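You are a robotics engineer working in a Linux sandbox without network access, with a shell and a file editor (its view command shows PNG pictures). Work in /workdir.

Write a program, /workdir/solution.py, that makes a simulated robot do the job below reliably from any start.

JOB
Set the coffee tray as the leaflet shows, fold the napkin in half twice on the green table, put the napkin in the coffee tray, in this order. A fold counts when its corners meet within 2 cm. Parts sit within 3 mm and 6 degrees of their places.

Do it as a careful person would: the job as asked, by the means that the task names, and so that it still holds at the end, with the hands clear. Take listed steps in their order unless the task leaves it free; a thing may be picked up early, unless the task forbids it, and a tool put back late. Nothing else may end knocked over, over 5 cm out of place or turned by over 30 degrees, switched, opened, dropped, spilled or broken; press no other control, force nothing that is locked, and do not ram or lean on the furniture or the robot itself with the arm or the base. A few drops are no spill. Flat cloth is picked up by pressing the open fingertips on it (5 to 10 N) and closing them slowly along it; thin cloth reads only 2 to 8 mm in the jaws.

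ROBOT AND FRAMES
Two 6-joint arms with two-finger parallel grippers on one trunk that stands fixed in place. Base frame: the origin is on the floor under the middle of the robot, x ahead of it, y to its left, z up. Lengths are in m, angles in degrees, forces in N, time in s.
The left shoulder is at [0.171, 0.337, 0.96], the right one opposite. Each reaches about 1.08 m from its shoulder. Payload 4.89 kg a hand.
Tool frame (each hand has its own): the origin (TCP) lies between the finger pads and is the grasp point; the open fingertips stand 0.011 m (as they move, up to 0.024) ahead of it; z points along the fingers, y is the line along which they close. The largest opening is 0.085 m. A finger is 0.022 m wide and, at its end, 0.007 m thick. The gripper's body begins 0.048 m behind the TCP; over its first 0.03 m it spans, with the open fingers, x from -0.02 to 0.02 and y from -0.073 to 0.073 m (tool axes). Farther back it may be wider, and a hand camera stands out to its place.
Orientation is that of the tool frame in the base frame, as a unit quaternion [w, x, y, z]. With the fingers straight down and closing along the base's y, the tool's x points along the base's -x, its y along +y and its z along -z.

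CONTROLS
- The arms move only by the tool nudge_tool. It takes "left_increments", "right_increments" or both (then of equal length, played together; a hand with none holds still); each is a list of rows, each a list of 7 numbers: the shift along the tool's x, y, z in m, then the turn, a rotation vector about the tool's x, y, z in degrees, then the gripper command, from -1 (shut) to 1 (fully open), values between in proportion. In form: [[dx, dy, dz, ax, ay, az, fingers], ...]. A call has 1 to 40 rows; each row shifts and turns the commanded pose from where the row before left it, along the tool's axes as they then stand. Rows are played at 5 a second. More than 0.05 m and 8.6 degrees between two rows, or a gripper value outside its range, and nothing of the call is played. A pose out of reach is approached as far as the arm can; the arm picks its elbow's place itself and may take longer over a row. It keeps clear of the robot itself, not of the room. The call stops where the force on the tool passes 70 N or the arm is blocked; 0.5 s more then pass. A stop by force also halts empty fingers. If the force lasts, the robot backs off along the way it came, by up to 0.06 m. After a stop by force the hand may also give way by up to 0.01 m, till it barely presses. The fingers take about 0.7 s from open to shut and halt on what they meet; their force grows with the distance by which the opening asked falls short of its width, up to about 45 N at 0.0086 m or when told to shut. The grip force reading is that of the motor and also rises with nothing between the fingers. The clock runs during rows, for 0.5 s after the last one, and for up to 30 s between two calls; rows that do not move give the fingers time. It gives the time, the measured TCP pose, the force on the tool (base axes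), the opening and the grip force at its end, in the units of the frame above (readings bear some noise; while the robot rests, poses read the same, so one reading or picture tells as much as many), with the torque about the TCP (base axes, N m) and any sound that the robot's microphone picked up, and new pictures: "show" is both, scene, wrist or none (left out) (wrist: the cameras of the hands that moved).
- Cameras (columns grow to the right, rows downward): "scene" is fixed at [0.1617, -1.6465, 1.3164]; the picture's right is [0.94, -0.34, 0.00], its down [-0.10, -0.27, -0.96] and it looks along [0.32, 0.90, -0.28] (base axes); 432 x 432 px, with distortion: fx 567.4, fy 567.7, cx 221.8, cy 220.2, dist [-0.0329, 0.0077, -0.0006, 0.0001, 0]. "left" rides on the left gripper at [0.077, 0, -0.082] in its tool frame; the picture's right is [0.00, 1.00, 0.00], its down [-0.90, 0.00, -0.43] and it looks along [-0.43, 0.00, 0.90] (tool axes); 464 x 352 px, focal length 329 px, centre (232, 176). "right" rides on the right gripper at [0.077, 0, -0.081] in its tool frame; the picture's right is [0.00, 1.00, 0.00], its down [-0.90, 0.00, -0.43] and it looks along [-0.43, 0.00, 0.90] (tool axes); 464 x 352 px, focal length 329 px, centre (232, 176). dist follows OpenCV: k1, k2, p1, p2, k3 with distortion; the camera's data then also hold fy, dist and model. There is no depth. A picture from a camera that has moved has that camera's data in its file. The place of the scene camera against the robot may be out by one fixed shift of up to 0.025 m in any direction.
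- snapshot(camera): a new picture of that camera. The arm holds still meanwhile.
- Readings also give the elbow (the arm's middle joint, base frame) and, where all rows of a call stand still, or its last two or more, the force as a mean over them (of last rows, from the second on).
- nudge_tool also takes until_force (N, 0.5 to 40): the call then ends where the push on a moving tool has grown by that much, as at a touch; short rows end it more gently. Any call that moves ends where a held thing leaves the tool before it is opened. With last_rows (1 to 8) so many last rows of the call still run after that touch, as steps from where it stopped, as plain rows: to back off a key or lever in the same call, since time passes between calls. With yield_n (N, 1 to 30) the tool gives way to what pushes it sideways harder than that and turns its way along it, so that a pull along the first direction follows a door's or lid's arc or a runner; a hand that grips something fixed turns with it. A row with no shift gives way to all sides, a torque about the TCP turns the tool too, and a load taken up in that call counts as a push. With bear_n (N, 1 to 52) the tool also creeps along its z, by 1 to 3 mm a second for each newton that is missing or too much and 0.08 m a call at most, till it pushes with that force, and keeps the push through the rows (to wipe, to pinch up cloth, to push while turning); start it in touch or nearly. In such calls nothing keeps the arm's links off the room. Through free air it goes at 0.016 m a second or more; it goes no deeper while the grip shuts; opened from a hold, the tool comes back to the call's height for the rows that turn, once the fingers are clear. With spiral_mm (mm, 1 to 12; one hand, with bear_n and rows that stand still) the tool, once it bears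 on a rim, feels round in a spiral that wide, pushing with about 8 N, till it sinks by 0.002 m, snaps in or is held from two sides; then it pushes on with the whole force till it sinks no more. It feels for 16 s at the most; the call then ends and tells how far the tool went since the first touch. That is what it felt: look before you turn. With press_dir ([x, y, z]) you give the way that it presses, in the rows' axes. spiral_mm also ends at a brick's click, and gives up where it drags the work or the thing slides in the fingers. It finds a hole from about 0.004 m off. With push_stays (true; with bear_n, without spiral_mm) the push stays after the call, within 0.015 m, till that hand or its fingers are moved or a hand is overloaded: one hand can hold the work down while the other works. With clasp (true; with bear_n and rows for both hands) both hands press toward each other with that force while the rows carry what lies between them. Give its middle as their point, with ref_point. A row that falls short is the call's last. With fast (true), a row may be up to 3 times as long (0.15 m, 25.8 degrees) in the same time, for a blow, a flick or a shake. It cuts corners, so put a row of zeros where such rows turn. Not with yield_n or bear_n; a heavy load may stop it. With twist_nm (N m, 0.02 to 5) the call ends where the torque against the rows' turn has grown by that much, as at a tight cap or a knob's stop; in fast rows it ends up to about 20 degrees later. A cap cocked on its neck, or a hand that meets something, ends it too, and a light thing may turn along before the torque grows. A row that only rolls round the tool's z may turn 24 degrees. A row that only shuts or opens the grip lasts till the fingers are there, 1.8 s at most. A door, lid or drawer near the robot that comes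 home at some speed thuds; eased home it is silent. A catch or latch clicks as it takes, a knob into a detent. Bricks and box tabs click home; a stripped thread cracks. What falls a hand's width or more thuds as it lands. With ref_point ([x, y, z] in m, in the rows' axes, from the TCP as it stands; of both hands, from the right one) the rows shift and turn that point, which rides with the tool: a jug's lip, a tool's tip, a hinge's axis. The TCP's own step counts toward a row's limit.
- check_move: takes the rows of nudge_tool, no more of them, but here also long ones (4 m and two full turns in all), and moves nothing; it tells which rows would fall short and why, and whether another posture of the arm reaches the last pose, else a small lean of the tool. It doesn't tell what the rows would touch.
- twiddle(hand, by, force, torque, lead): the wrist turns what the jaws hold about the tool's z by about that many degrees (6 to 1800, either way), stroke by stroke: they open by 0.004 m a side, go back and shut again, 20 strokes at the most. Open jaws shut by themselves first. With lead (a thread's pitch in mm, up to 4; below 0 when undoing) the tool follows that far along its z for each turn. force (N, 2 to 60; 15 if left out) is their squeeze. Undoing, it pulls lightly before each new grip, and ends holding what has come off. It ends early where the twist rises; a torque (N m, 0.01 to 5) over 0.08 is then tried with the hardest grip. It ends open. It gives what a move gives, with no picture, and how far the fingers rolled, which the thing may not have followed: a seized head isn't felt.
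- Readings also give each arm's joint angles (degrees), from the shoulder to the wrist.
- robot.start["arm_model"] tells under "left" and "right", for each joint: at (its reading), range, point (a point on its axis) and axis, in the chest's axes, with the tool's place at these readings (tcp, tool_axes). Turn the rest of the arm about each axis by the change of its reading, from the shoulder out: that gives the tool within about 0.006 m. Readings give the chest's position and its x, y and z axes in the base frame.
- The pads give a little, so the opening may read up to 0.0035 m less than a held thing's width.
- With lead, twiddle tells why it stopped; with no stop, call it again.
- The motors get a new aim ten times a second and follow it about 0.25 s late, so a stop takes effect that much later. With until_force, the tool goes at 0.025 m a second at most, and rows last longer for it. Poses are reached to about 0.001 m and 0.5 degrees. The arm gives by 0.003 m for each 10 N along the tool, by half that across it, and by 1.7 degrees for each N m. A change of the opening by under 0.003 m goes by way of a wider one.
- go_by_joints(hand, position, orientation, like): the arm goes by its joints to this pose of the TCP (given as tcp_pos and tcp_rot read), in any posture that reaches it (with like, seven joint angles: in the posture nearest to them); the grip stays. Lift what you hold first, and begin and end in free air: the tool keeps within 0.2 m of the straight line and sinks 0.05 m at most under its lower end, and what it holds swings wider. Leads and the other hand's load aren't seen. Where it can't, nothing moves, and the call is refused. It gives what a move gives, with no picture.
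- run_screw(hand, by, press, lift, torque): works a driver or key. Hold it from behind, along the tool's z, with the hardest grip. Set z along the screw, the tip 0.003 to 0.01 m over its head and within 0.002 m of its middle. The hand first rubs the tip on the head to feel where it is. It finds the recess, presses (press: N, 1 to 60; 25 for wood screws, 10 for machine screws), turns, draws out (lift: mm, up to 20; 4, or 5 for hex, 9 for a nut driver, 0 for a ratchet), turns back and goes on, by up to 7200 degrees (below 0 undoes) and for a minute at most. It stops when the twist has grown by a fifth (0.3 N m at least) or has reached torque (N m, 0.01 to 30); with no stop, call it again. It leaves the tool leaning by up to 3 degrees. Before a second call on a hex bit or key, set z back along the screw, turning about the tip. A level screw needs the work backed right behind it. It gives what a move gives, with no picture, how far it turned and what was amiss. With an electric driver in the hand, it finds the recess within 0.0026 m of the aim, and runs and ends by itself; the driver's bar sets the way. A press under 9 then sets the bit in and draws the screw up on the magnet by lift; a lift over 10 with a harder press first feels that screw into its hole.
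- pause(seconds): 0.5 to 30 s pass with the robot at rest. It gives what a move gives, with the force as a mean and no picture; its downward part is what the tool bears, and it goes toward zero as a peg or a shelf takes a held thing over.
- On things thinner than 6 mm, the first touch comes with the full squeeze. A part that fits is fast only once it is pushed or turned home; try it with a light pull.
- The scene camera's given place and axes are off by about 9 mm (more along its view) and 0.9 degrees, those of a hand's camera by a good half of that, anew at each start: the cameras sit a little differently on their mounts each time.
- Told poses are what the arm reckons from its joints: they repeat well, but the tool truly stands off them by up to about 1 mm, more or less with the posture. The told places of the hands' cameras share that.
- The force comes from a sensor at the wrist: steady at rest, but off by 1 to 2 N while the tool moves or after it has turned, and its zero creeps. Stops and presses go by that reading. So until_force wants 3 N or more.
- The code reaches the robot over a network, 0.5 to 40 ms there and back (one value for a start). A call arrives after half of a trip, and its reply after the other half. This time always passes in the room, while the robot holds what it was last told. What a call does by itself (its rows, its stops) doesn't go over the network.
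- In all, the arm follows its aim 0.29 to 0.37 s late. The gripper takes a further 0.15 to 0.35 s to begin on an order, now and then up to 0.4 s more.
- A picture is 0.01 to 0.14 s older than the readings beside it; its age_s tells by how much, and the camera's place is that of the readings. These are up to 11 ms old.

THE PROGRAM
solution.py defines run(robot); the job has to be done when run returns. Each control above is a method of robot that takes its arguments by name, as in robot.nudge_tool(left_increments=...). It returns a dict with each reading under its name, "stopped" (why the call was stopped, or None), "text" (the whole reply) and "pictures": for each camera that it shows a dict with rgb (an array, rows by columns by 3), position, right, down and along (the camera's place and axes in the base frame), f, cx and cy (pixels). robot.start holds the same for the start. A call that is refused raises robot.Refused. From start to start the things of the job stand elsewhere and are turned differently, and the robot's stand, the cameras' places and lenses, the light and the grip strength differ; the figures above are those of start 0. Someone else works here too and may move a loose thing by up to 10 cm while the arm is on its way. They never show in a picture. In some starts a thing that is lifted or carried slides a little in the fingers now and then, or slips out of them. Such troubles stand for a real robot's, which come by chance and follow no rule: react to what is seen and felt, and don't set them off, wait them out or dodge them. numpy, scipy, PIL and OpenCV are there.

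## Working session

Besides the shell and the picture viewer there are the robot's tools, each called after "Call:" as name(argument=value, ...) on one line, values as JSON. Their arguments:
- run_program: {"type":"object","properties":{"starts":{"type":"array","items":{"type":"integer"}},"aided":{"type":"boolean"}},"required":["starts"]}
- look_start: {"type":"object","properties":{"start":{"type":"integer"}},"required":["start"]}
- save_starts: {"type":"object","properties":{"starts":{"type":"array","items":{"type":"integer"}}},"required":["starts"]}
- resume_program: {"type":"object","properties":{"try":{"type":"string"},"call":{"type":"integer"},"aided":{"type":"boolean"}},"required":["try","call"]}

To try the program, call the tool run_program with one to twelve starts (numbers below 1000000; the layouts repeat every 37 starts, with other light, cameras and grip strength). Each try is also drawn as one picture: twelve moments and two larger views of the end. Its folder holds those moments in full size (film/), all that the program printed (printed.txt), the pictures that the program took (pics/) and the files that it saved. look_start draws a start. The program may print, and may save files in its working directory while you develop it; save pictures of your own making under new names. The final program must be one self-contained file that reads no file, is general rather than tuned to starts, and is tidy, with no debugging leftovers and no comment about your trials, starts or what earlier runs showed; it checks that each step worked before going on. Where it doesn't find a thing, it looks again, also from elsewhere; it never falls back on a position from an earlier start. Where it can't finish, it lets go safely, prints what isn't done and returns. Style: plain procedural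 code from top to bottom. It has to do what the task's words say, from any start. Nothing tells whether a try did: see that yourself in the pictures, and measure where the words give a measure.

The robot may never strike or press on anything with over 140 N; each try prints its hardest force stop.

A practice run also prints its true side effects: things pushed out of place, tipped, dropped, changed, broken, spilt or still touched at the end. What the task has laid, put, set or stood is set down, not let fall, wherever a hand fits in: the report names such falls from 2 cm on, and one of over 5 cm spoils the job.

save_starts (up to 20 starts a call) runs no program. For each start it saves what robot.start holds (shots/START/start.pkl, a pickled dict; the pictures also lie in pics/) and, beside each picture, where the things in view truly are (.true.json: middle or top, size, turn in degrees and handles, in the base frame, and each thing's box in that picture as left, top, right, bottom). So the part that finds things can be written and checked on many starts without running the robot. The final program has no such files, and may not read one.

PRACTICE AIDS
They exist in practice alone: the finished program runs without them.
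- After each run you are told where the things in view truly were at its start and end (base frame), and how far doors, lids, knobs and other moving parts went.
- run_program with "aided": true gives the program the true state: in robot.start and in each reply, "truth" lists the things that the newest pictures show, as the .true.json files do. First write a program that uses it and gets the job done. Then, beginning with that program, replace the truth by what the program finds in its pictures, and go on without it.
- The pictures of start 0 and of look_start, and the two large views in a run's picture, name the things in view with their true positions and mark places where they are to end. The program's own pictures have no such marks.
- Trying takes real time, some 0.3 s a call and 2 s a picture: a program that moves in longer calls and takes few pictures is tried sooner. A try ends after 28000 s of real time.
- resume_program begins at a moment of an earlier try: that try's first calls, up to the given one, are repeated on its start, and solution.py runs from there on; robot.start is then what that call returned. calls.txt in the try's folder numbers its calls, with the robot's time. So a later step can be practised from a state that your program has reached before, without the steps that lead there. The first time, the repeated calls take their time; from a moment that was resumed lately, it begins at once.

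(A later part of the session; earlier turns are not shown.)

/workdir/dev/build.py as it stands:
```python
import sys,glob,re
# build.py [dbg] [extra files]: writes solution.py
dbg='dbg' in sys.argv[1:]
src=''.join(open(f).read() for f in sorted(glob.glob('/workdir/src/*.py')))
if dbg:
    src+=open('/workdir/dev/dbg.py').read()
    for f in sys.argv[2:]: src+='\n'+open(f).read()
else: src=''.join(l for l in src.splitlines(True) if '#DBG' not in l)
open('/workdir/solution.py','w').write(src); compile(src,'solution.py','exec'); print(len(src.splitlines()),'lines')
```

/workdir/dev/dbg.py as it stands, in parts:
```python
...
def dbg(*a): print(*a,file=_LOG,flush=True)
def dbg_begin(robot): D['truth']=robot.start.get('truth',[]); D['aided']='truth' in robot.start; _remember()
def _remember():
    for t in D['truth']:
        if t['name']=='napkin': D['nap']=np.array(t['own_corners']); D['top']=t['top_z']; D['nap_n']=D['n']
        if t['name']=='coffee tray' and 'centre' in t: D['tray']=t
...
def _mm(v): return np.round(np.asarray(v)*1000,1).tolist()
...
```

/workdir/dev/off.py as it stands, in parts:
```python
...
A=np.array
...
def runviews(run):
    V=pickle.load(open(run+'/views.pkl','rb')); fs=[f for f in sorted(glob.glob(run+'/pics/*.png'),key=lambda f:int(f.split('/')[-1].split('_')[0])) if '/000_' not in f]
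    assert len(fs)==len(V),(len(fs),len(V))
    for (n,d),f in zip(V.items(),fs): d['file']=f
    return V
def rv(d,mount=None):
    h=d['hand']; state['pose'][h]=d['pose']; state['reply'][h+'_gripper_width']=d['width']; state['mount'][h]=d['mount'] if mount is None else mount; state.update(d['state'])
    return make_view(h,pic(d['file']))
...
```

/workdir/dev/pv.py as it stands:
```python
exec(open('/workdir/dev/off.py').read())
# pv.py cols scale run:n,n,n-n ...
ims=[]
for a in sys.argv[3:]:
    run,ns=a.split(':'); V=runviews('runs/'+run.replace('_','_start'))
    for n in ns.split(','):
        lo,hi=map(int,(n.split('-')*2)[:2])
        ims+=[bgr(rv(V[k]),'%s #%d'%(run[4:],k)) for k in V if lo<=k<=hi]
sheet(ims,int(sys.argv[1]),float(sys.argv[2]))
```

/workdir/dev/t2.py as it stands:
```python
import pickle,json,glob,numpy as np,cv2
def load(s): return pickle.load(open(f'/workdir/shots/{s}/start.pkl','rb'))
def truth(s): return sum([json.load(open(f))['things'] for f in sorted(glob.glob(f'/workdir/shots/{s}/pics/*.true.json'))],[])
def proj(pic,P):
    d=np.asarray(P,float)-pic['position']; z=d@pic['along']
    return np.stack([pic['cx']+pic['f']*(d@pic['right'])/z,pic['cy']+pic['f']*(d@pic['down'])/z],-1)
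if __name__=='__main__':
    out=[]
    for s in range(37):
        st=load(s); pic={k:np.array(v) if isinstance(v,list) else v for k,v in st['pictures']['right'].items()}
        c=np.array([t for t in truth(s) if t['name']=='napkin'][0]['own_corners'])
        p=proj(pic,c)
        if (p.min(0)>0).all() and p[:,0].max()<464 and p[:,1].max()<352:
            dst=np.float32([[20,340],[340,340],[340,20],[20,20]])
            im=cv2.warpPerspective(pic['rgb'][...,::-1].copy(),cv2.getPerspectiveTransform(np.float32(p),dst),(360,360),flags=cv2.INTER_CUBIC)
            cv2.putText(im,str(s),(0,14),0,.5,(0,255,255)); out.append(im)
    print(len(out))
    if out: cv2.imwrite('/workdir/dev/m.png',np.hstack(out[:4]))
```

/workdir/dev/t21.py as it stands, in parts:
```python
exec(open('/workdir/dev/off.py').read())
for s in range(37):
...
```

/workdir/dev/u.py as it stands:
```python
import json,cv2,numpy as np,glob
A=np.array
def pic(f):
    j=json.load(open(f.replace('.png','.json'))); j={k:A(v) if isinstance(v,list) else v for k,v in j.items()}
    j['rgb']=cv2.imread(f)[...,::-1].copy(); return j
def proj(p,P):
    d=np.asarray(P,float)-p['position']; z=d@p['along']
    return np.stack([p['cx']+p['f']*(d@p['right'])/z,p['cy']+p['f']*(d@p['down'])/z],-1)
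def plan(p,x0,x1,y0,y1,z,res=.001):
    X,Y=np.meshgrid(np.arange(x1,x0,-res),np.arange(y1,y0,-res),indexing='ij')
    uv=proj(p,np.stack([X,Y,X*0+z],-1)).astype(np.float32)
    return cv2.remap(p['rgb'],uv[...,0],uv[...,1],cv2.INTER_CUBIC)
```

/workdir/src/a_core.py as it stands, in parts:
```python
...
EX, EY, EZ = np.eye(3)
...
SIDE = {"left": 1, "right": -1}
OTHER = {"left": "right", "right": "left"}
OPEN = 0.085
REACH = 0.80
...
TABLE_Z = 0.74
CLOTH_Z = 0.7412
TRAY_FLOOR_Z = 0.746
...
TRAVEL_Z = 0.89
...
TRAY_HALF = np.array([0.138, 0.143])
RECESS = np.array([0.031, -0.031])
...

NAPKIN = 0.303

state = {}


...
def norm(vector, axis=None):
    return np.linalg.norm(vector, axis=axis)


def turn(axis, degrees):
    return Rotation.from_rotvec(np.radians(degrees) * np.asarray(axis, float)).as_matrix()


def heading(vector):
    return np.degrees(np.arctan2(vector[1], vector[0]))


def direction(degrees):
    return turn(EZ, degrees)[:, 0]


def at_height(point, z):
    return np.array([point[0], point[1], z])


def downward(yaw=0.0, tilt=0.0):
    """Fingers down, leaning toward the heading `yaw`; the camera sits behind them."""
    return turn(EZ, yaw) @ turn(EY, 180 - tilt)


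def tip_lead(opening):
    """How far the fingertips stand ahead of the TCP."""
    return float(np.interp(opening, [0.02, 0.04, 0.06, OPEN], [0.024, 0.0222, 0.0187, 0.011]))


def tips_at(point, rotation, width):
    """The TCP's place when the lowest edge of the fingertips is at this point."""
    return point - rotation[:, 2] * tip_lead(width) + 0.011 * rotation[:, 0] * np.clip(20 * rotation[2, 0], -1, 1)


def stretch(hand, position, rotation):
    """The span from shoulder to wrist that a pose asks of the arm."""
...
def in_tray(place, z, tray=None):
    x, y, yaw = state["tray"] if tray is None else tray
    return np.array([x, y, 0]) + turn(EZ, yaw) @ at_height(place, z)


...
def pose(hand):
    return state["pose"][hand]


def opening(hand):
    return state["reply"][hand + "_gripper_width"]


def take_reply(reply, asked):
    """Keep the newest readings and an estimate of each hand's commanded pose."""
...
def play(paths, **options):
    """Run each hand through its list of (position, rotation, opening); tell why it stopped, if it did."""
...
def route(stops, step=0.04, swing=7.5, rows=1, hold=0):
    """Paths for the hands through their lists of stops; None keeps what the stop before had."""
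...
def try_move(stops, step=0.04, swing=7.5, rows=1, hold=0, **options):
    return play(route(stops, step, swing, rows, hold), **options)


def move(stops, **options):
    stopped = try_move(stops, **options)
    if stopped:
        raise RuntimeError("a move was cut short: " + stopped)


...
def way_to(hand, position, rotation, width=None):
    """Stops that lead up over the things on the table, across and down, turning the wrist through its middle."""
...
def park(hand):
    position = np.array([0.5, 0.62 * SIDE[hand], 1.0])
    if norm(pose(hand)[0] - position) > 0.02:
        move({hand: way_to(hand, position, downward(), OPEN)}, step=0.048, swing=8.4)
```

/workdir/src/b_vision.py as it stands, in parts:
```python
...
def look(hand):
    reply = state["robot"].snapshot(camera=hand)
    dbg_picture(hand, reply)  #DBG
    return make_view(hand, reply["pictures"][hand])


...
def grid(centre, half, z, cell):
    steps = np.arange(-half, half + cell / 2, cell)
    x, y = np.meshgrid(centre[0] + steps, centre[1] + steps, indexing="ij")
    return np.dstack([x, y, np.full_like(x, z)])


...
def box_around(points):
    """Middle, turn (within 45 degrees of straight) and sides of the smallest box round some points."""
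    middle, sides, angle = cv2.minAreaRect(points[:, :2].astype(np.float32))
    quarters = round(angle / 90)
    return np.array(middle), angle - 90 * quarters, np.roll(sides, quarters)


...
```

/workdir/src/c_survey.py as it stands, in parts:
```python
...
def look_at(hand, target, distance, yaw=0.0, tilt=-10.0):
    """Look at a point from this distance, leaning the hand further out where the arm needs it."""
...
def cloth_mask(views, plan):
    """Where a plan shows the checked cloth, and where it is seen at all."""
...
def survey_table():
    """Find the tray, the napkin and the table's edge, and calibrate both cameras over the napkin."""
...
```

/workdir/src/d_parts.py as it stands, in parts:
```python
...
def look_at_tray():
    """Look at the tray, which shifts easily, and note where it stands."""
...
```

View /workdir/dev/m.png

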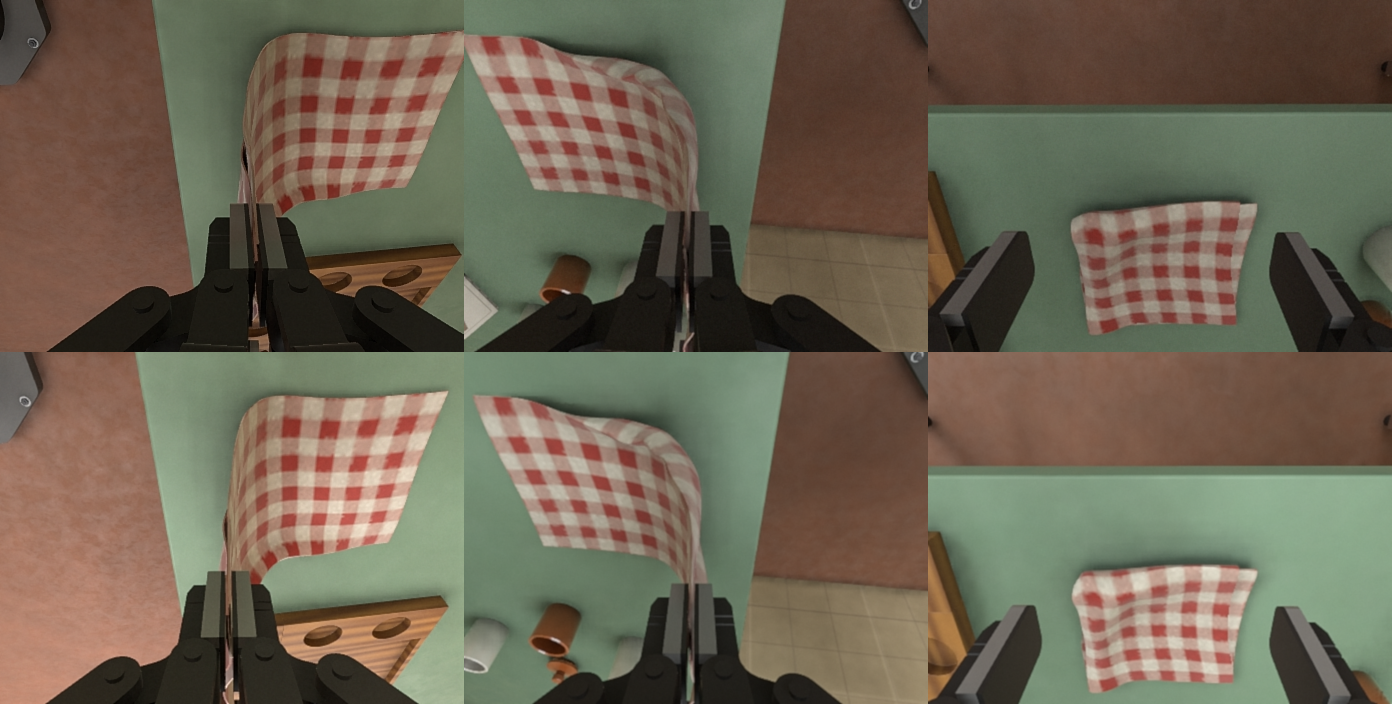

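```bash
cd /workdir && grep -h "stopped" runs/01[3-9]_*/log.txt runs/02*/log.txt | sed 's/row [0-9]*/row N/' | cut -c1-110 | sort | uniq -c | sort -rn | head; cat > src/e_cloth.py <<'EOF'


# -------------------------------------------------------------- the napkin

def cloth_corners(views, middle, from_x=0.0):
    """Corners of the cloth that lies about a place, beyond `from_x`: near left, near right, far right, far left."""
    plan = grid(middle, 0.25, CLOTH_Z, 0.001)
    mask = cloth_mask(views, plan)[0] & (plan[..., 0] > max(from_x, state["edge"] + 0.004))
    if mask.sum() < 3000:
        return None
    contours = cv2.findContours(mask.astype(np.uint8), cv2.RETR_EXTERNAL, cv2.CHAIN_APPROX_NONE)[0]
    columns, rows = max(contours, key=len)[:, 0].T
    rim = plan[rows, columns, :2]
    middle, yaw, sides = box_around(rim)
    axes = turn(EZ, yaw)[:2, :2]
    corners = []
    for signs in np.array([(-1, 1), (-1, -1), (1, -1), (1, 1)]):
        inward = sides / 2 - (rim - middle) @ axes * signs
        inward = inward[(inward < np.minimum(0.08, sides / 2 + 0.01)).all(1)]
        tip = inward[inward.sum(1).argmin()]
        lines = []
        for k in (0, 1):
            side = inward[inward[:, 1 - k] - tip[1 - k] > abs(inward[:, k] - tip[k]) + 0.004]
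            lines.append(np.polyfit(side[:, 1 - k], side[:, k], 1) if len(side) > 15 else (0, tip[k]))
        meeting = np.linalg.solve([[1, -lines[0][0]], [-lines[1][0], 1]], [lines[0][1], lines[1][1]])
        corners.append(at_height(middle + axes @ ((sides / 2 - meeting) * signs), CLOTH_Z))
    return np.array(corners)


def cloth_sides(corners):
    """Lengths of the near, right, far and left sides."""
    return norm(corners - np.roll(corners, -1, 0), 1)


def look_at_cloth(middle, distance, wanted):
    """The cloth's corners, looked for again from farther off and from aside until `wanted` agrees with them."""
    hand = "right" if middle[1] < 0.1 else "left"
    park(OTHER[hand])
    for farther, yaw in ((0, 0), (0.1, 0), (0, 40)):
        view = look_at(hand, at_height(middle, CLOTH_Z), distance + farther, -SIDE[hand] * yaw, -20)
        corners = cloth_corners([view], middle)
        dbg_cloth(corners)  #DBG
        if corners is not None and wanted(corners):
            return corners
        middle = middle if corners is None else corners.mean(0)
    return None


def hold_cloth(paths):
    """Play paths with cloth in the fingers, going on after a stop as long as it is still held."""
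    for _ in range(5):
        stopped = play(paths)
        if min(opening(hand) for hand in paths) < 0.0007:
            raise RuntimeError("the napkin slipped from the fingers")
        if not stopped:
            return
        if "held thing" not in stopped:
            break
        hand = next(iter(paths))
        reached = np.argmin([norm(position - pose(hand)[0]) for position, _, _ in paths[hand][:-1] or paths[hand]])
        paths = {hand: path[reached + 1:] or path for hand, path in paths.items()}
    raise RuntimeError("a move with the napkin was cut short: " + stopped)


def shifted(hands, shift, width=None):
    return {hand: [(pose(hand)[0] + shift, None, width)] for hand in hands}


def within_reach(hand, point, yaw, width, tilts):
    """The first of these leans at which the fingertips reach a point, there and at travelling height."""
    for tilt in tilts:
        rotation = downward(yaw, tilt)
        if all(stretch(hand, tips_at(at_height(point, z), rotation, width), rotation) < REACH for z in (TABLE_Z, TRAVEL_Z)):
            break
    return rotation


def pinch_up(spots):
    """Press the open fingertips on flat cloth and close them slowly along it; tell whether both hands hold it."""
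    move({hand: [(tips_at(at_height(point, 0.745), rotation, 0.06), None, None)] for hand, (point, rotation) in spots.items()},
         step=0.02, hold=1)
    try_move(shifted(spots, 0), rows=5, bear_n=6)
    for _ in range(4):
        state["grip"].update({hand: min(0.06, opening(hand)) for hand in spots})
        rows = max(1, round(max(state["grip"].values()) / 0.005))
        if not try_move(shifted(spots, 0, 0), rows=rows, hold=1, bear_n=6):
            break
    try_move(shifted(spots, EZ * 0.0025, 0), hold=3)
    try_move(shifted(spots, EZ * 0.012, 0), step=0.003, hold=1)
    dbg("RES pinch", [opening(hand) for hand in spots])  #DBG
    return all(opening(hand) > 0.001 for hand in spots)


def first_fold():
    """Pinch the middle of both side edges, lift the napkin till its halves hang together and lay it toward the robot."""
    middle = at_height(state["napkin"][0], CLOTH_Z)
    for _ in range(4):
        corners = look_at_cloth(middle, 0.42, lambda found: abs(cloth_sides(found) - NAPKIN).max() < 0.025)
        if corners is None:
            raise RuntimeError("the napkin does not lie spread out")
        middle, ends = corners.mean(0), {"left": corners[[0, 3]].mean(0), "right": corners[[1, 2]].mean(0)}
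        yaw = heading(ends["left"] - ends["right"])
        spots = {}
        for hand, end in ends.items():
            point = end - SIDE[hand] * 0.015 * direction(yaw)
            spots[hand] = point, within_reach(hand, point, yaw - 90 + SIDE[hand] * 90, 0.06, (0, -7, -14, -21))
        for hand in sorted(spots, key=lambda hand: norm(pose(hand)[0] - middle)):
            point, rotation = spots[hand]
            move({hand: way_to(hand, tips_at(at_height(point, 0.81), rotation, 0.06), rotation, 0.06)}, hold=1)
        if pinch_up(spots):
            break
        move(shifted(spots, 0, 0.06), rows=4)
        move(shifted(spots, EZ * 0.12))
    else:
        raise RuntimeError("the napkin could not be pinched up")
    hold_cloth(route({hand: [(tips_at(at_height(point, 0.88), rotation, 0), None, 0)]
                      for hand, (point, rotation) in spots.items()}, step=0.02, hold=1))

    crease = np.array([min(state["edge"] + 0.1, 0.7), max(middle[1], state["tray"][1] + TRAY_HALF[1] + 0.18), 0.752])
    half = norm(spots["left"][0] - spots["right"][0]) / 2

    def laid(hand, share):
        rotation = turn(EY, -25 * share) @ downward(SIDE[hand] * 90)
        return tips_at(crease + EY * SIDE[hand] * half + (1 - share) * np.array([0.17, 0, 0.128]), rotation, 0), rotation, 0

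    hold_cloth(route({hand: [laid(hand, 0)] for hand in SIDE}, step=0.02, swing=5, hold=4))
    hold_cloth(route({hand: [laid(hand, share) for share in np.arange(1, 19) / 18] for hand in SIDE}, hold=1))
    move(shifted(SIDE, 0, 0.025))
    move(shifted(SIDE, np.array([-0.025, 0, 0.05])), step=0.02)
    move(shifted(SIDE, EZ * 0.1))
    strip = look_at_cloth(crease + EX * NAPKIN / 4, 0.36,
                          lambda found: abs(cloth_sides(found) - [NAPKIN, NAPKIN / 2] * 2).max() < 0.025)
    if strip is None:
        raise RuntimeError("the first fold did not come out even")
    return strip


def slide_cloth(start, end, yaw, turned):
    """Bear on the cloth with the open fingertips and slide it over the table, turning it as it goes."""
    rotations = [downward(yaw), downward(yaw + turned)]
    hand = min(SIDE, key=lambda hand: max(stretch(hand, at_height(point, 0.76), rotations[0]) for point in (start, end))
               + 0.05 * SIDE[hand])
    park(OTHER[hand])
    move({hand: way_to(hand, tips_at(at_height(start, 0.8), rotations[0], 0.08), rotations[0], 0.08)}, hold=1)
    move({hand: [(tips_at(at_height(start, 0.75), rotations[0], 0.08), None, None)]}, step=0.02, hold=1)
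    try_move(shifted([hand], 0), rows=6, bear_n=4)
    dbg("RES bear", pose(hand)[0], state["reply"][hand + "_ft_force"])  #DBG
    move({hand: [(at_height(end, pose(hand)[0][2]), rotations[1], None)]}, step=0.01, swing=5, hold=2)
    move(shifted([hand], EZ * 0.06), step=0.02)


def bring_to_edge(corners, length, y):
    """Give the folded cloth a quarter turn to the left and slide it till its near end juts over the table's edge."""
    goal = np.array([state["edge"] - OVERHANG + length / 2, y, CLOTH_Z])
    middle, yaw = corners.mean(0), heading(corners[0] + corners[3] - corners[1] - corners[2]) - 90
    slide_cloth(middle, goal, yaw - (0 if length > NAPKIN * 0.75 else 45), 90 - yaw)
    for _ in range(4):
        corners = look_at_cloth(goal + EX * 0.02, 0.36, lambda found: abs(cloth_sides(found)[2] - NAPKIN / 2) < 0.03)
        if corners is None:
            break
        far = corners[2:].mean(0)
        yaw = heading(corners[2] + corners[3] - corners[0] - corners[1])
        middle = far - direction(yaw) * length / 2
        dbg("RES at edge", _mm(middle - goal), round(yaw, 1))  #DBG
        if abs(middle[0] - goal[0]) < 0.005 and abs(middle[1] - y) < 0.015 and abs(yaw) < (3 if length > 0.2 else 6):
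            return corners
        slide_cloth(middle, goal, yaw + 90 * (length > 0.2), -yaw)
    raise RuntimeError("the folded napkin could not be slid to the table's edge")


def clamp_at_edge(jaws):
    """Close the jaws flat on cloth that juts over the table's edge; `jaws` holds each hand's y and rotation."""
    def before(back, z):
        return {hand: [(np.array([state["edge"] + 0.003 - back, y, z]) - rotation[:, 2] * tip_lead(0), rotation, OPEN)]
                for hand, (y, rotation) in jaws.items()}

    for hand, ((position, rotation, _),) in before(0.06, 0.86).items():
        move({hand: way_to(hand, position, rotation, OPEN)})
    move(before(0.06, 0.743), step=0.025)
    move(before(0, 0.743), step=0.015, hold=1)
    try_move(shifted(jaws, 0, 0), rows=8, hold=3)
    dbg("RES clamp", [opening(hand) for hand in jaws], [state["reply"][hand + "_ft_force"] for hand in jaws])  #DBG
    if min(opening(hand) for hand in jaws) < 0.001:
        raise RuntimeError("the napkin's edge was missed")


def jaw(hand, pitch):
    """Jaws that close across the strip's end, splayed outward so that both hands fit side by side."""
    return turn(EY, pitch) @ turn(EX, -SIDE[hand] * 16) @ downward(-SIDE[hand] * 90)


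def second_fold(strip):
    """Turn the strip to point away from the robot, take its near end in both hands and lay it on the far end."""
    y = max(state["tray"][1] + TRAY_HALF[1] + 0.2, -0.02)
    corners = bring_to_edge(strip, NAPKIN, y)
    edge = state["edge"]
    held = edge + 0.003 - (corners[2:, 0].mean() - STRIP_LENGTH)
    ys = {"left": corners[0, 1] - 0.022, "right": corners[0, 1] - 0.128}
    clamp_at_edge({hand: (ys[hand], jaw(hand, -58)) for hand in SIDE})

    def tips(hand, x, z, pitch, aside=0.0):
        rotation = jaw(hand, pitch)
        return np.array([x, ys[hand] + aside, z]) - rotation[:, 2] * tip_lead(0), rotation, 0

    radius, apex = NAPKIN / 2 - held, edge + 0.03
    hold_cloth(route({hand: [tips(hand, edge - 0.005, 0.77, -55), tips(hand, apex - 0.045, TABLE_Z + 0.9 * radius, -25),
                             tips(hand, apex, TABLE_Z + radius + 0.012, -5)] for hand in SIDE}, step=0.012, swing=5, hold=2))
    far = cloth_corners([look(hand) for hand in SIDE], np.array([apex + 0.1, y]), apex + 0.08)
    dbg_cloth(far)  #DBG
    if far is None:
        raise RuntimeError("the strip's far end was not seen")
    end, aside = far[2:, 0].mean() - (STRIP_LENGTH - NAPKIN) - held, far[3, 1] - corners[0, 1]
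    pitch = next((pitch for pitch in (15, 10, 5, 0)
                  if all(stretch(hand, *tips(hand, end + 0.03, 0.79, pitch, aside)[:2]) < REACH for hand in SIDE)), -5)
    dbg("RES apex", "held", held, "end", end, "aside", aside, "pitch", pitch)  #DBG
    arc = []
    for share in np.arange(1, 13) / 12:
        ahead, up = np.sin(share * np.pi / 2), np.cos(share * np.pi / 2)
        bulge = 0.7 + 0.3 / (ahead + up)
        arc.append((apex + (end - apex) * bulge * ahead, 0.757 + (radius - 0.005) * bulge * up,
                    -5 + (pitch + 5) * share, aside * share))
    hold_cloth(route({hand: [tips(hand, *stop) for stop in arc] for hand in SIDE}, hold=2))
    move(shifted(SIDE, 0, 0.018), rows=2, hold=2)
    move(shifted(SIDE, np.array([0.024, 0, 0.032])), step=0.008)
    move({hand: [(pose(hand)[0] + [-0.02, SIDE[hand] * 0.02, 0.09], None, None)] for hand in SIDE})
    square = look_at_cloth(np.array([end + held - NAPKIN / 4, y]), 0.32,
                           lambda found: abs(cloth_sides(found) - NAPKIN / 2).max() < 0.025)
    if square is None:
        raise RuntimeError("the second fold did not come out even")
    return square


def lay_in_tray(square):
    """Take the folded napkin by its open side, let it hang and lay it into the tray's recess."""
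    corners = bring_to_edge(square, NAPKIN / 2, state["tray"][1] + TRAY_HALF[1] + 0.15)
    free = corners[2:, 0].mean() - state["edge"] - 0.003
    aside = 0.022
    rotation = downward(0, 55) @ turn(EZ, 90)
    park("left")
    clamp_at_edge({"right": (corners[:2, 1].mean() + aside, rotation)})
    start = pose("right")[0]
    quarter = np.radians(np.linspace(5, 90, 16))
    hold_cloth(route({"right": [(start + [0.7 * free * (1 - np.cos(angle)), 0, (free + 0.02) * np.sin(angle)], None, 0)
                                for angle in quarter]}))
    hold_cloth(route(shifted(["right"], EZ * 0.1), step=0.025, hold=2))

    rotation = turn(EZ, 90 + state["tray"][2]) @ rotation
    end = RECESS + [-aside, NAPKIN / 4 - free - 0.01]

    def tips(before, z):
        return in_tray(end + [0, before], z) - rotation[:, 2] * tip_lead(0), rotation, 0

    hold_cloth(route({"right": [tips(0.13, 0.985)]}, step=0.025, swing=5, hold=3))
    dbg_truth("hang")  #DBG
    hold_cloth(route({"right": [tips(0.13, TRAY_FLOOR_Z + free + 0.008)]}, step=0.02, hold=2))
    hold_cloth(route({"right": [tips(0.13 * (1 - np.sin(angle)), 0.756 + free * np.cos(angle)) for angle in quarter]}, hold=1))
    dbg_truth("laid")  #DBG
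    upward = rotation[:, 1] * np.sign(rotation[2, 1])
    move({"right": [(pose("right")[0] + upward * (width - 0.004) / 2, None, width) for width in (0.008, 0.014, 0.02)]}, hold=1)
    move(shifted(["right"], -rotation[:, 2] * 0.05), step=0.008)
    move(shifted(["right"], EZ * 0.1))
    look_at_tray()
    dbg_truth("in tray")  #DBG
EOF
python - <<'EOF'
s=open('/workdir/src/a_core.py').read()
s=s.replace("NAPKIN = 0.303\n","NAPKIN = 0.303\nSTRIP_LENGTH = 0.304\nOVERHANG = 0.026\n")
open('/workdir/src/a_core.py','w').write(s)
open('/workdir/dev/dbg.py','a').write('''
def _spread(c): return round(norm(c[:,None]-c[None],2).max()*1000)
def dbg_cloth(c):
    fresh=D.get('nap_n',-9)>=D['n']-1; o=np.array([state['edge'],0,.74])
    dbg('RES cloth #%d'%D['n'],None if c is None else (((c-o)[:,:2]*1000).round().astype(int).tolist(),(cloth_sides(c)*1000).round().astype(int).tolist()),
        'true',(((D['nap']-o)*1000).round().astype(int).tolist(),_spread(D['nap']),D['top']) if fresh else None)
def dbg_truth(tag):
    if not D['aided']: return
    if tag!='in tray':
        r=state['robot'].snapshot(camera='scene'); D['n']+=1; D['truth']=r.get('truth',[]); _remember()
    dbg('RES',tag,'#%d'%D['n'],((D['nap']-in_tray(RECESS,.746))*1000).round().astype(int).tolist(),_spread(D['nap']),D['top'],'' if D['nap_n']==D['n'] else 'stale')
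''')
s=open('/workdir/dev/off.py').read()
s=s.replace("if '/000_' not in f]","if '/000_' not in f and 'scene' not in f]")
open('/workdir/dev/off.py','w').write(s)
EOF
cat > dev/x_cloth.py <<'EOF'
def run(robot):
    state.update(robot=robot, pose={}, green={}, loose=[], placed=[], grip={hand: OPEN for hand in SIDE}, mount={hand: np.zeros(6) for hand in SIDE})
    take_reply(robot.start, {}); dbg_begin(robot)
    try:
        survey_table()
        lay_in_tray(second_fold(first_fold()))
    except Exception as e:
        import traceback; dbg('RES ERR',repr(e),[l.strip() for l in traceback.format_exc().splitlines() if 'File' in l])
EOF
cat > dev/t22.py <<'EOF'
exec(open('/workdir/dev/off.py').read())
for run in sorted(glob.glob('runs/02[24]_*')):
    V=runviews(run); ks=list(V); d2=V[ks[20]]
    out=[]
    for k in ks[1:3]+ks[8:9]:
        d=V[k]; t=[t for t in d['truth'] if t['name']=='napkin']
        if not t: continue
        m={V[j]['hand']:V[j]['mount'] for j in ks}[d['hand']]
        v=rv(d,m); state.update(d2['state']); c=A(t[0]['own_corners']); f=cloth_corners([v],c.mean(0))
        if k==ks[1]: out.append(((f-c)[:,:2]*1000).round().astype(int).tolist())
    print(run,out)
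EOF
python dev/t22.py
```

```text
    204   stopped stopped in row N (left hand): the force on the tool changed by as much as was asked; the commanded p
    181   stopped stopped in row N (right hand): the force on the tool changed by as much as was asked; the commanded 
     29   stopped stopped in row N (right hand): it sank and bears again, or is held from two sides; the commanded pos
     15   stopped stopped in row N (left hand): the held thing left the tool; the commanded pose is now the measured o
      9 RES ERR RuntimeError('short') ['    return play({h:[(p+(p1-p)*t,R@Rot.from_rotvec(rv*t).as_matrix(),w0+(w-w0)*
      6 stopped stopped in row N (right hand): the held thing left the tool; the comma
      3 stopped stopped in row N (right hand): the held thing left the tool; the comm
      3 stopped stopped in row N (left hand): the held thing left the tool; the comman
      3 RES spiral beaker 0.7 stopped in row N (right hand): it sank and bears again, or is held from two sides; the c
      2 RES LOST sugar pot stopped in row N (left hand): the held thing left the tool; the commanded pose is now the m
runs/022_start1 [[[-3, 1], [-4, 0], [0, 6], [1, 2]]]
runs/022_start10 [[[-3, 2], [-3, 1], [-35, -1], [1, 2]]]
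runs/022_start11 [[[-1, 2], [0, 1], [2, 0], [3, 2]]]
runs/022_start13 [[[-2, 4], [-3, 3], [0, 2], [1, 4]]]
runs/022_start2 [[[-1, -1], [-2, -2], [3, -2], [3, 0]]]
runs/022_start22 [[[0, 1], [-2, 1], [1, -2], [5, 1]]]Traceback (most recent call last):
  File "/workdir/dev/t22.py", line 9, in <module>
    v=rv(d,m); state.update(d2['state']); c=A(t[0]['own_corners']); f=cloth_corners([v],c.mean(0))
                                                                      ~~~~~~~~~~~~~^^^^^^^^^^^^^^^
  File "<string>", line 953, in cloth_corners
ValueError: attempt to get argmin of an empty sequence
```

```bash
cd /workdir && python - <<'EOF'
s=open('src/e_cloth.py').read()
s=s.replace('''        tip = inward[inward.sum(1).argmin()]
''','''        if not len(inward):
            return None
        tip = inward[inward.sum(1).argmin()]
''')
open('src/e_cloth.py','w').write(s)
EOF
python dev/build.py dbg dev/x_cloth.py
```

```text
1269 lines
```

Call:
run_program(starts=[4,13,17,22], aided=true)

```text
start 4: the program ran to its end; ended at 168 s after 78 calls; force stops 0; side effects: none; picture: runs/025_start4/film.png
truly, at the start (base frame, m): coffee beaker middle [0.879, 0.397, 0.768], turned 55.0 degrees; coffee beaker middle [0.665, 0.362, 0.768], turned -83.0 degrees; coffee beaker middle [0.697, 0.251, 0.768], turned -93.0 degrees; sugar pot middle [0.786, 0.253, 0.763], turned 154.0 degrees; sugar pot lid middle [0.724, 0.571, 0.755], turned 120.0 degrees; milk carafe middle [0.725, 0.436, 0.783], turned -12.0 degrees; napkin middle [0.768, 0.038, 0.74], its own corners [[0.599, 0.182, 0.741], [0.624, -0.12, 0.741], [0.927, -0.1, 0.741], [0.902, 0.201, 0.741]], 100% lying open; coffee tray top [0.791, -0.311, 0.746], turned -90.0 degrees;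 coffee tray middle [0.76, -0.28, 0.749], turned -90.0 degrees
truly, at the end (base frame, m): coffee beaker middle [0.879, 0.397, 0.768], turned 55.0 degrees; coffee beaker middle [0.665, 0.362, 0.768], turned -83.0 degrees; coffee beaker middle [0.697, 0.251, 0.768], turned -93.0 degrees; sugar pot middle [0.786, 0.253, 0.763], turned 154.0 degrees; sugar pot lid middle [0.724, 0.571, 0.755], turned 120.0 degrees; milk carafe middle [0.725, 0.436, 0.783], turned -12.0 degrees; napkin middle [0.631, 0.009, 0.744], its own corners [[0.578, 0.084, 0.755], [0.558, 0.061, 0.736], [0.554, 0.072, 0.735], [0.554, 0.085, 0.738]], 28% lying open; green table top [0.935, 0.03, 0.74], turned -90.0 degrees; coffee tray top [0.791, -0.311, 0.746], turned -90.0 degrees; coffee tray middle [0.76, -0.28, 0.749], turned -90.0 degrees

start 13: the program ran to its end; ended at 241 s after 101 calls; force stops 0; side effects: none; picture: runs/025_start13/film.png
truly, at the start (base frame, m): coffee beaker middle [0.805, 0.554, 0.768], turned 17.0 degrees; coffee beaker middle [0.903, 0.3, 0.768], turned 43.0 degrees; coffee beaker middle [0.845, 0.413, 0.768], turned -146.0 degrees; sugar pot middle [0.923, 0.576, 0.763], turned -163.0 degrees; sugar pot lid middle [0.763, 0.245, 0.755], turned 52.0 degrees; milk carafe middle [0.99, 0.397, 0.783], turned -138.0 degrees; napkin middle [0.919, 0.057, 0.74], its own corners [[0.767, 0.219, 0.741], [0.758, -0.083, 0.741], [1.061, -0.098, 0.741], [1.071, 0.204, 0.741]], 100% lying open; green table top [1.035, 0.03, 0.74], turned -90.0 degrees; coffee tray top [0.891, -0.311, 0.746], turned -90.0 degrees; coffee tray middle [0.86, -0.28, 0.749], turned -90.0 degrees
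truly, at the end (base frame, m): coffee beaker middle [0.805, 0.554, 0.768], turned 17.0 degrees; coffee beaker middle [0.903, 0.3, 0.768], turned 43.0 degrees; coffee beaker middle [0.845, 0.413, 0.768], turned -146.0 degrees; sugar pot middle [0.923, 0.576, 0.763], turned -163.0 degrees; sugar pot lid middle [0.763, 0.245, 0.755], turned 52.0 degrees; milk carafe middle [0.99, 0.397, 0.783], turned -138.0 degrees; napkin middle [0.901, -0.333, 0.759], its own corners [[0.894, -0.383, 0.793], [0.882, -0.35, 0.747], [0.849, -0.382, 0.746], [0.81, -0.385, 0.747]], 25% lying open; green table top [1.035, 0.03, 0.74], turned -90.0 degrees; coffee tray top [0.891, -0.312, 0.746], turned -90.0 degrees; coffee tray middle [0.86, -0.281, 0.749], turned -90.0 degrees

start 17: the program ran to its end; ended at 160 s after 77 calls; force stops 0; side effects: none; picture: runs/025_start17/film.png
truly, at the start (base frame, m): coffee beaker middle [0.673, 0.361, 0.768], turned 173.0 degrees; coffee beaker middle [0.914, 0.311, 0.768], turned -24.0 degrees; coffee beaker middle [0.779, 0.413, 0.768], turned 6.0 degrees; sugar pot middle [0.791, 0.557, 0.763], turned -179.0 degrees; sugar pot lid middle [0.697, 0.588, 0.755], turned -37.0 degrees; milk carafe middle [0.781, 0.331, 0.783], turned 75.0 degrees; napkin middle [0.787, 0.087, 0.74], its own corners [[0.627, 0.241, 0.741], [0.633, -0.061, 0.741], [0.937, -0.061, 0.741], [0.931, 0.241, 0.741]], 100% lying open; green table top [0.935, 0.08, 0.74], turned -90.0 degrees; coffee tray top [0.791, -0.261, 0.746], turned -90.0 degrees; coffee tray middle [0.76, -0.23, 0.749], turned -90.0 degrees
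truly, at the end (base frame, m): coffee beaker middle [0.673, 0.361, 0.768], turned 173.0 degrees; coffee beaker middle [0.914, 0.311, 0.768], turned -24.0 degrees; coffee beaker middle [0.779, 0.413, 0.768], turned 6.0 degrees; sugar pot middle [0.791, 0.557, 0.763], turned -179.0 degrees; sugar pot lid middle [0.697, 0.588, 0.755], turned -37.0 degrees; milk carafe middle [0.781, 0.331, 0.783], turned 75.0 degrees; napkin middle [0.625, 0.06, 0.744], its own corners [[0.556, 0.139, 0.738], [0.558, 0.122, 0.733], [0.557, 0.127, 0.733], [0.56, 0.138, 0.738]], 27% lying open; green table top [0.935, 0.08, 0.74], turned -90.0 degrees; coffee tray top [0.791, -0.261, 0.746], turned -90.0 degrees; coffee tray middle [0.76, -0.23, 0.749], turned -90.0 degrees

start 22: the program ran to its end; ended at 161 s after 82 calls; force stops 0; side effects: none; picture: runs/025_start22/film.png
truly, at the start (base frame, m): coffee beaker middle [0.818, 0.241, 0.768], turned -110.0 degrees; coffee beaker middle [0.974, 0.391, 0.768], turned 144.0 degrees; coffee beaker middle [0.782, 0.48, 0.768], turned 55.0 degrees; sugar pot middle [0.676, 0.307, 0.763], turned 29.0 degrees; sugar pot lid middle [0.899, 0.313, 0.755], turned -98.0 degrees; milk carafe middle [0.772, 0.316, 0.783], turned -103.0 degrees; napkin middle [0.84, -0.005, 0.74], its own corners [[0.695, 0.163, 0.741], [0.673, -0.139, 0.741], [0.976, -0.166, 0.741], [0.997, 0.135, 0.741]], 100% lying open; green table top [0.935, -0.02, 0.74], turned -90.0 degrees; coffee tray top [0.791, -0.361, 0.746], turned -90.0 degrees; coffee tray middle [0.76, -0.33, 0.749], turned -90.0 degrees
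truly, at the end (base frame, m): coffee beaker middle [0.818, 0.241, 0.768], turned -110.0 degrees; coffee beaker middle [0.974, 0.391, 0.768], turned 144.0 degrees; coffee beaker middle [0.782, 0.48, 0.768], turned 55.0 degrees; sugar pot middle [0.676, 0.307, 0.763], turned 29.0 degrees; sugar pot lid middle [0.899, 0.313, 0.755], turned -98.0 degrees; milk carafe middle [0.772, 0.316, 0.783], turned -103.0 degrees; napkin middle [0.702, 0.009, 0.743], its own corners [[0.607, 0.146, 0.741], [0.857, -0.012, 0.741], [0.867, 0.005, 0.741], [0.612, 0.139, 0.742]], 52% lying open; green table top [0.935, -0.02, 0.74], turned -90.0 degrees; coffee tray middle [0.76, -0.33, 0.749], turned -90.0 degrees; leaflet middle [1.11, -0.09, 0.873], turned -86.0 degrees
```

```bash
cd /workdir && for s in 4 13 17 22; do echo == $s; grep -E "RES" runs/025_start$s/log.txt | sed 's/, /,/g' | cut -c1-400; done
```

```text
== 4
RES cloth #33 ([[17,184],[42,-119],[348,-99],[327,179]],[304,307,279,309]) true ([[22,182,1],[47,-120,1],[350,-100,1],[325,201,1]],433,0.743)
RES pinch [0.0023,0.002]
RES cloth #49 ([[71,196],[80,-102],[225,-99],[223,208]],[298,145,307,152]) true ([[203,213,1],[224,-88,1],[226,-99,1],[224,202,1]],313,0.758)
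RES bear [0.7269 0.0504 0.7544] [0.4,-0.2,2.8]
RES cloth #56 ([[5,148],[5,-10],[276,-15],[277,135]],[158,272,150,273]) true ([[-32,124,-11],[267,131,1],[279,133,1],[-22,144,-3]],311,0.757)
RES at edge [-0.1,0.8,0.0] -1.9
RES clamp [0.0026,0.0036] [[-18.3,3.0,-1.0],[-15.1,-0.2,6.3]]
RES cloth #64 ([[110,149],[110,-1],[233,-21],[211,146]],[149,125,169,101]) true ([[32,124,150],[202,140,1],[212,144,1],[32,144,157]],238,0.897)
RES apex held 0.030192805006621692 end 0.7678892834347 aside -0.0015904740430630615 pitch 15
RES cloth #71 ([[75,161],[76,-17],[230,-10],[226,148]],[177,154,158,151]) true ([[225,119,15],[201,141,1],[212,146,1],[224,145,1]],35,0.765)
RES cloth #73 ([[77,158],[77,-17],[230,-11],[227,148]],[175,153,159,150]) true ([[225,119,15],[201,141,1],[212,146,1],[224,145,1]],35,0.765)
RES bear [0.7309 0.07   0.7547] [1.0,0.4,6.7]
RES ERR RuntimeError('a move was cut short: stopped in row 3 (right hand): the held thing left the tool; the commanded pose is now the measured one') ['File "solution.py",line 1267,in run','File "solution.py",line 1170,in lay_in_tray','File "solution.py",line 1091,in bring_to_edge','File "solution.py",line 1084,in slide_cloth','File "solution.py",line 214,in move']
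== 13
RES cloth #33 ([[92,222],[82,-80],[388,-96],[398,208]],[303,306,304,306]) true ([[93,219,1],[84,-83,1],[387,-98,1],[397,204,1]],432,0.743)
RES pinch [0.0019,0.0019]
RES cloth #49 ([[6,208],[11,-96],[139,-103],[155,222]],[304,128,325,150]) true ([[153,218,1],[155,-81,1],[134,-105,1],[150,196,2]],324,0.758)
RES bear [0.7516 0.058  0.7539] [-0.3,-0.3,2.0]
RES cloth #56 ([[5,143],[5,-4],[287,-11],[291,123]],[147,283,134,287]) true ([[-28,145,-13],[267,136,1],[289,115,1],[-12,139,1]],319,0.758)
RES at edge [12.2,-3.2,0.0] -2.7
RES bear [0.8111 0.0628 0.7534] [-1.4,-1.0,2.3]
RES cloth #63 ([[5,140],[5,-7],[280,-1],[277,133]],[147,276,134,272]) true ([[-24,141,-36],[253,145,1],[275,125,1],[-24,135,-9]],302,0.757)
RES at edge [1.5,0.3,0.0] -0.1
RES clamp [0.0027,0.0125] [[-6.8,3.2,-4.0],[-2.9,-2.3,1.2]]
RES cloth #71 ([[110,137],[110,-4],[204,9],[200,128]],[141,94,119,90]) true ([[31,137,116],[180,146,1],[200,129,1],[29,128,167]],238,0.907)
RES apex held 0.028494807684366963 end 0.8458668489222438 aside -0.012253542219490487 pitch 0
RES cloth #78 ([[71,142],[75,-13],[229,-23],[240,106]],[155,155,130,173]) true ([[141,110,4],[181,147,1],[201,130,1],[240,110,1]],99,0.771)
RES bear [0.8275 0.0527 0.7555] [-0.1,-0.1,3.2]
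RES cloth #85 ([[5,100],[5,-66],[123,-67],[126,84]],[166,118,150,122]) true ([[-14,7,30],[-28,42,-33],[-22,61,-16],[-9,101,0]],99,0.771)
RES at edge [-1.0,-2.1,0.0] -4.1
RES clamp [0.0076] [[-5.1,3.7,3.4]]
RES hang #93 [[10,59,264],[-25,73,217],[-43,73,238],[-80,53,235]] 95 1.01 
RES laid #96 [[10,-71,38],[-9,-39,0],[-43,-57,12],[-80,-76,10]] 94 0.784 
RES in tray #101 [[2,-74,47],[-10,-41,1],[-43,-73,0],[-82,-76,1]] 96 0.793 
== 17
RES cloth #33 ([[50,240],[55,-63],[361,-64],[357,240]],[303,306,304,307]) true ([[52,241,1],[58,-61,1],[362,-61,1],[356,241,1]],433,0.743)
RES pinch [0.002,0.002]
RES cloth #49 ([[82,238],[77,-67],[232,-62],[228,248]],[305,155,310,147]) true ([[228,249,1],[231,-53,1],[231,-59,1],[226,242,2]],308,0.759)
RES bear [0.7294 0.0896 0.7536] [0.3,0.0,2.3]
RES cloth #57 ([[5,187],[5,41],[279,31],[277,185]],[146,274,154,273]) true ([[-30,186,-10],[271,184,1],[277,184,1],[-24,184,-3]],307,0.759)
RES at edge [1.0,-0.1,0.0] -1.2
RES clamp [0.0023,0.0043] [[-7.0,0.5,2.4],[-12.4,-1.1,-1.2]]
RES cloth #65 ([[110,183],[110,50],[220,28],[209,186]],[133,112,158,99]) true ([[30,185,161],[203,186,1],[207,187,1],[31,183,156]],239,0.901)
RES apex held 0.029010691580569903 end 0.75926888627081 aside -0.000777661781345862 pitch 15
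RES cloth #72 ([[66,196],[73,33],[225,36],[221,188]],[164,152,152,155]) true ([[220,187,2],[204,186,1],[209,187,2],[220,183,1]],16,0.764)
RES bear [0.7217 0.1137 0.7563] [-1.6,0.9,4.7]
RES ERR RuntimeError('a move was cut short: stopped in row 3 (left hand): the held thing left the tool; the commanded pose is now the measured one') ['File "solution.py",line 1267,in run','File "solution.py",line 1170,in lay_in_tray','File "solution.py",line 1091,in bring_to_edge','File "solution.py",line 1084,in slide_cloth','File "solution.py",line 214,in move']
== 22
RES cloth #33 ([[119,165],[95,-137],[400,-166],[424,137]],[304,306,304,307]) true ([[118,163,1],[96,-139,1],[399,-166,1],[420,135,1]],433,0.743)
RES pinch [0.0017,0.0024]
RES cloth #49 ([[88,137],[82,-158],[212,-161],[216,135]],[295,130,297,128]) true ([[178,156,1],[211,-145,1],[210,-161,1],[211,140,1]],319,0.776)
RES bear [ 0.7265 -0.0118  0.7538] [-0.2,0.0,0.6]
RES cloth #56 ([[30,148],[5,-4],[217,-125],[293,5]],[154,245,150,300]) true ([[30,146,1],[280,-13,1],[290,5,1],[35,139,2]],296,0.761)
RES at edge [-2.9,-0.0,0.0] -29.0
RES bear [0.6994 0.0133 0.7622] [-1.1,0.6,2.6]
RES cloth #63 ([[30,148],[5,-4],[218,-125],[293,5]],[154,245,150,299]) true ([[30,146,1],[280,-12,1],[290,5,1],[35,139,2]],296,0.761)
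RES at edge [-2.7,0.3,0.0] -28.9
RES bear [0.6998 0.0132 0.7607] [-1.3,1.0,2.3]
RES cloth #70 ([[30,148],[5,-4],[218,-124],[293,5]],[154,245,150,299]) true ([[30,146,1],[280,-12,1],[290,5,1],[35,139,2]],296,0.761)
RES at edge [-2.9,0.5,0.0] -28.9
RES bear [0.6992 0.0132 0.7604] [-1.1,0.5,2.7]
RES cloth #77 ([[30,147],[5,-4],[218,-125],[293,5]],[154,245,150,299]) true ([[30,146,1],[280,-12,1],[290,5,1],[35,139,2]],296,0.761)
RES at edge [-2.8,0.0,0.0] -28.9
RES bear [0.6995 0.0133 0.7621] [-1.1,1.1,2.7]
RES ERR RuntimeError("the folded napkin could not be slid to the table's edge") ['File "solution.py",line 1267,in run','File "solution.py",line 1130,in second_fold','File "solution.py",line 1103,in bring_to_edge']
```

```bash
cd /workdir && for s in 22 17; do sed -n '/#33 picture/,/#49 picture/p' runs/025_start$s/log.txt | grep -v RES | sed 's/, /,/g' | cut -c1-150 | sed -n 5,26p; done; python dev/pv.py 4 0.8 025_22:33,49,56 025_13:49,56,78 025_4:33,71
```

```text
  #36 58.5 right [ 0.8254 -0.1368  0.7637] -> [0.8256,-0.1364,0.7637] [1.4,-0.8,-2.5] 0.0605 0.1 
  #37 60.8 left [0.8473 0.1358 0.7639] -> [0.8472,0.1354,0.7622] [0.9,2.1,3.5] 0.0605 0.0 {'bear_n': 6}
  #37 60.8 right [ 0.8255 -0.1367  0.7637] -> [0.8258,-0.1363,0.76] [-0.2,-1.6,9.7] 0.0571 3.0 {'bear_n': 6}
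  #38 71.9 left [0.8472 0.1354 0.7622] -> [0.847,0.135,0.7665] [1.1,0.1,5.1] 0.0017 34.2 {'bear_n': 6}
  #38 71.9 right [ 0.8258 -0.1363  0.76  ] -> [0.8258,-0.1354,0.7646] [0.3,0.7,6.7] 0.0024 34.2 {'bear_n': 6}
  #39 73.4 left [0.847 0.135 0.769] -> [0.8472,0.1352,0.7681] [1.1,-0.3,4.1] 0.0017 33.9 
  #39 73.4 right [ 0.8258 -0.1354  0.7671] -> [0.8257,-0.1355,0.7647] [1.7,1.1,1.4] 0.0024 33.9 
  #40 75.3 left [0.8471 0.1351 0.7807] -> [0.8473,0.1353,0.7796] [1.3,0.3,3.0] 0.0017 33.4 
  #40 75.3 right [ 0.8257 -0.1355  0.7767] -> [0.8257,-0.1364,0.7741] [1.6,0.5,-3.1] 0.0024 33.5 
  #41 77.5 left [0.847 0.136 0.904] -> [0.8474,0.135,0.9033] [0.8,0.5,2.9] 0.0017 34.0 
  #41 77.5 right [ 0.8254 -0.1368  0.904 ] -> [0.8255,-0.1358,0.9045] [1.7,0.4,-3.3] 0.0024 33.7 
  #42 79.4 left [0.8468 0.1364 0.904 ] -> [0.8469,0.136,0.904] [0.9,0.0,3.6] 0.0017 33.8 
  #42 79.4 right [ 0.8468 -0.1372  0.904 ] -> [0.847,-0.1368,0.9049] [1.2,1.3,-3.2] 0.0024 33.9 
  #43 83.9 left [0.6666 0.1364 0.7738] -> [0.6658,0.1367,0.7738] [1.3,-1.0,3.6] 0.0017 33.5 
  #43 83.9 right [ 0.6666 -0.1372  0.7738] -> [0.6664,-0.1373,0.7742] [1.8,3.2,-2.7] 0.0024 33.9 
  #44 85.4 left [0.6663 0.1365 0.7738] -> [0.6669,0.1369,0.7737] [1.4,2.0,3.0] 0.0248 0.2 
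  #44 85.4 right [ 0.6665 -0.1373  0.7739] -> [0.6665,-0.1377,0.7744] [1.1,-0.2,-2.5] 0.0252 0.2 
  #45 86.7 left [0.6415 0.1366 0.8237] -> [0.6418,0.1365,0.8237] [1.6,1.7,2.7] 0.0248 0.0 
  #45 86.7 right [ 0.6415 -0.1374  0.8241] -> [0.6416,-0.1373,0.8238] [1.6,-0.5,-3.3] 0.0252 0.0 
  #46 87.9 left [0.6416 0.1366 0.9237] -> [0.6419,0.1365,0.9238] [0.8,2.1,2.7] 0.0248 0.0 
  #46 87.9 right [ 0.6416 -0.1374  0.924 ] -> [0.6413,-0.1374,0.9246] [1.2,-0.7,-3.1] 0.0252 0.1 
  #47 91.0 left [0.5  0.62 1.  ] -> [0.5004,0.6194,1.0011] [0.5,0.0,-0.7] 0.0853 0.1 
  #36 57.6 right [ 0.7831 -0.0485  0.7637] -> [0.7824,-0.0484,0.7638] [2.2,0.5,-0.2] 0.0605 0.1 
  #37 59.2 left [0.779  0.225  0.7635] -> [0.7794,0.225,0.7612] [-0.5,-0.7,6.7] 0.0608 1.5 {'bear_n': 6}
  #37 59.2 right [ 0.7829 -0.0485  0.7637] -> [0.7829,-0.0485,0.7596] [0.4,0.0,7.1] 0.0608 2.4 {'bear_n': 6}
  #38 64.3 left [0.7794 0.225  0.7612] -> [0.7794,0.2246,0.7666] [0.5,-1.5,6.8] 0.002 42.1 {'bear_n': 6}
  #38 64.3 right [ 0.7829 -0.0485  0.7596] -> [0.7841,-0.0483,0.7648] [3.2,0.7,6.1] 0.002 41.7 {'bear_n': 6}
  #39 65.7 left [0.7794 0.2246 0.7691] -> [0.7794,0.2245,0.7667] [0.9,-1.6,3.4] 0.002 41.7 
  #39 65.7 right [ 0.7841 -0.0483  0.7673] -> [0.783,-0.0486,0.7647] [2.6,0.9,2.1] 0.002 41.6 
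  #40 67.5 left [0.7794 0.2245 0.7787] -> [0.7792,0.2244,0.7786] [0.8,-1.6,0.8] 0.002 41.7 
  #40 67.5 right [ 0.783  -0.0486  0.7767] -> [0.7833,-0.0487,0.7759] [2.4,1.1,-1.2] 0.002 41.7 
  #41 69.8 left [0.779 0.225 0.904] -> [0.7791,0.2246,0.9033] [0.7,-1.6,0.4] 0.002 42.3 
  #41 69.8 right [ 0.7831 -0.0485  0.904 ] -> [0.7822,-0.0488,0.9027] [2.1,0.8,-1.3] 0.002 41.8 
  #42 72.0 left [0.8452 0.2281 0.904 ] -> [0.8454,0.2278,0.9038] [0.4,-1.6,0.8] 0.002 41.9 
  #42 72.0 right [ 0.8452 -0.0455  0.904 ] -> [0.8451,-0.0455,0.904] [1.8,0.4,-0.7] 0.002 42.2 
  #43 76.5 left [0.665  0.2281 0.7738] -> [0.6648,0.2282,0.7733] [1.4,-1.0,0.3] 0.002 42.0 
  #43 76.5 right [ 0.665  -0.0455  0.7738] -> [0.6651,-0.0455,0.7738] [2.7,1.0,-0.3] 0.002 41.5 
  #44 77.7 left [0.6649 0.2281 0.7736] -> [0.6648,0.2282,0.7733] [1.4,-1.1,0.1] 0.0248 0.3 
  #44 77.7 right [ 0.665  -0.0455  0.7738] -> [0.6651,-0.0455,0.7738] [2.1,0.6,-0.2] 0.0248 0.1 
  #45 78.9 left [0.6399 0.2282 0.8235] -> [0.6395,0.2285,0.823] [1.8,-1.1,-0.2] 0.0248 0.0 
  #45 78.9 right [ 0.6401 -0.0455  0.8238] -> [0.6402,-0.0452,0.8237] [2.3,0.4,-0.7] 0.0248 0.1 
  #46 80.2 left [0.6398 0.2283 0.9233] -> [0.6398,0.2288,0.9233] [1.0,-1.0,-0.3] 0.0248 0.0 
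  #46 80.2 right [ 0.6401 -0.0454  0.9238] -> [0.6402,-0.0449,0.9238] [1.5,0.0,-0.8] 0.0248 0.0 
  #47 83.2 left [0.5  0.62 1.  ] -> [0.4991,0.6199,1.0001] [-0.1,0.0,-0.8] 0.0851 0.1 
```

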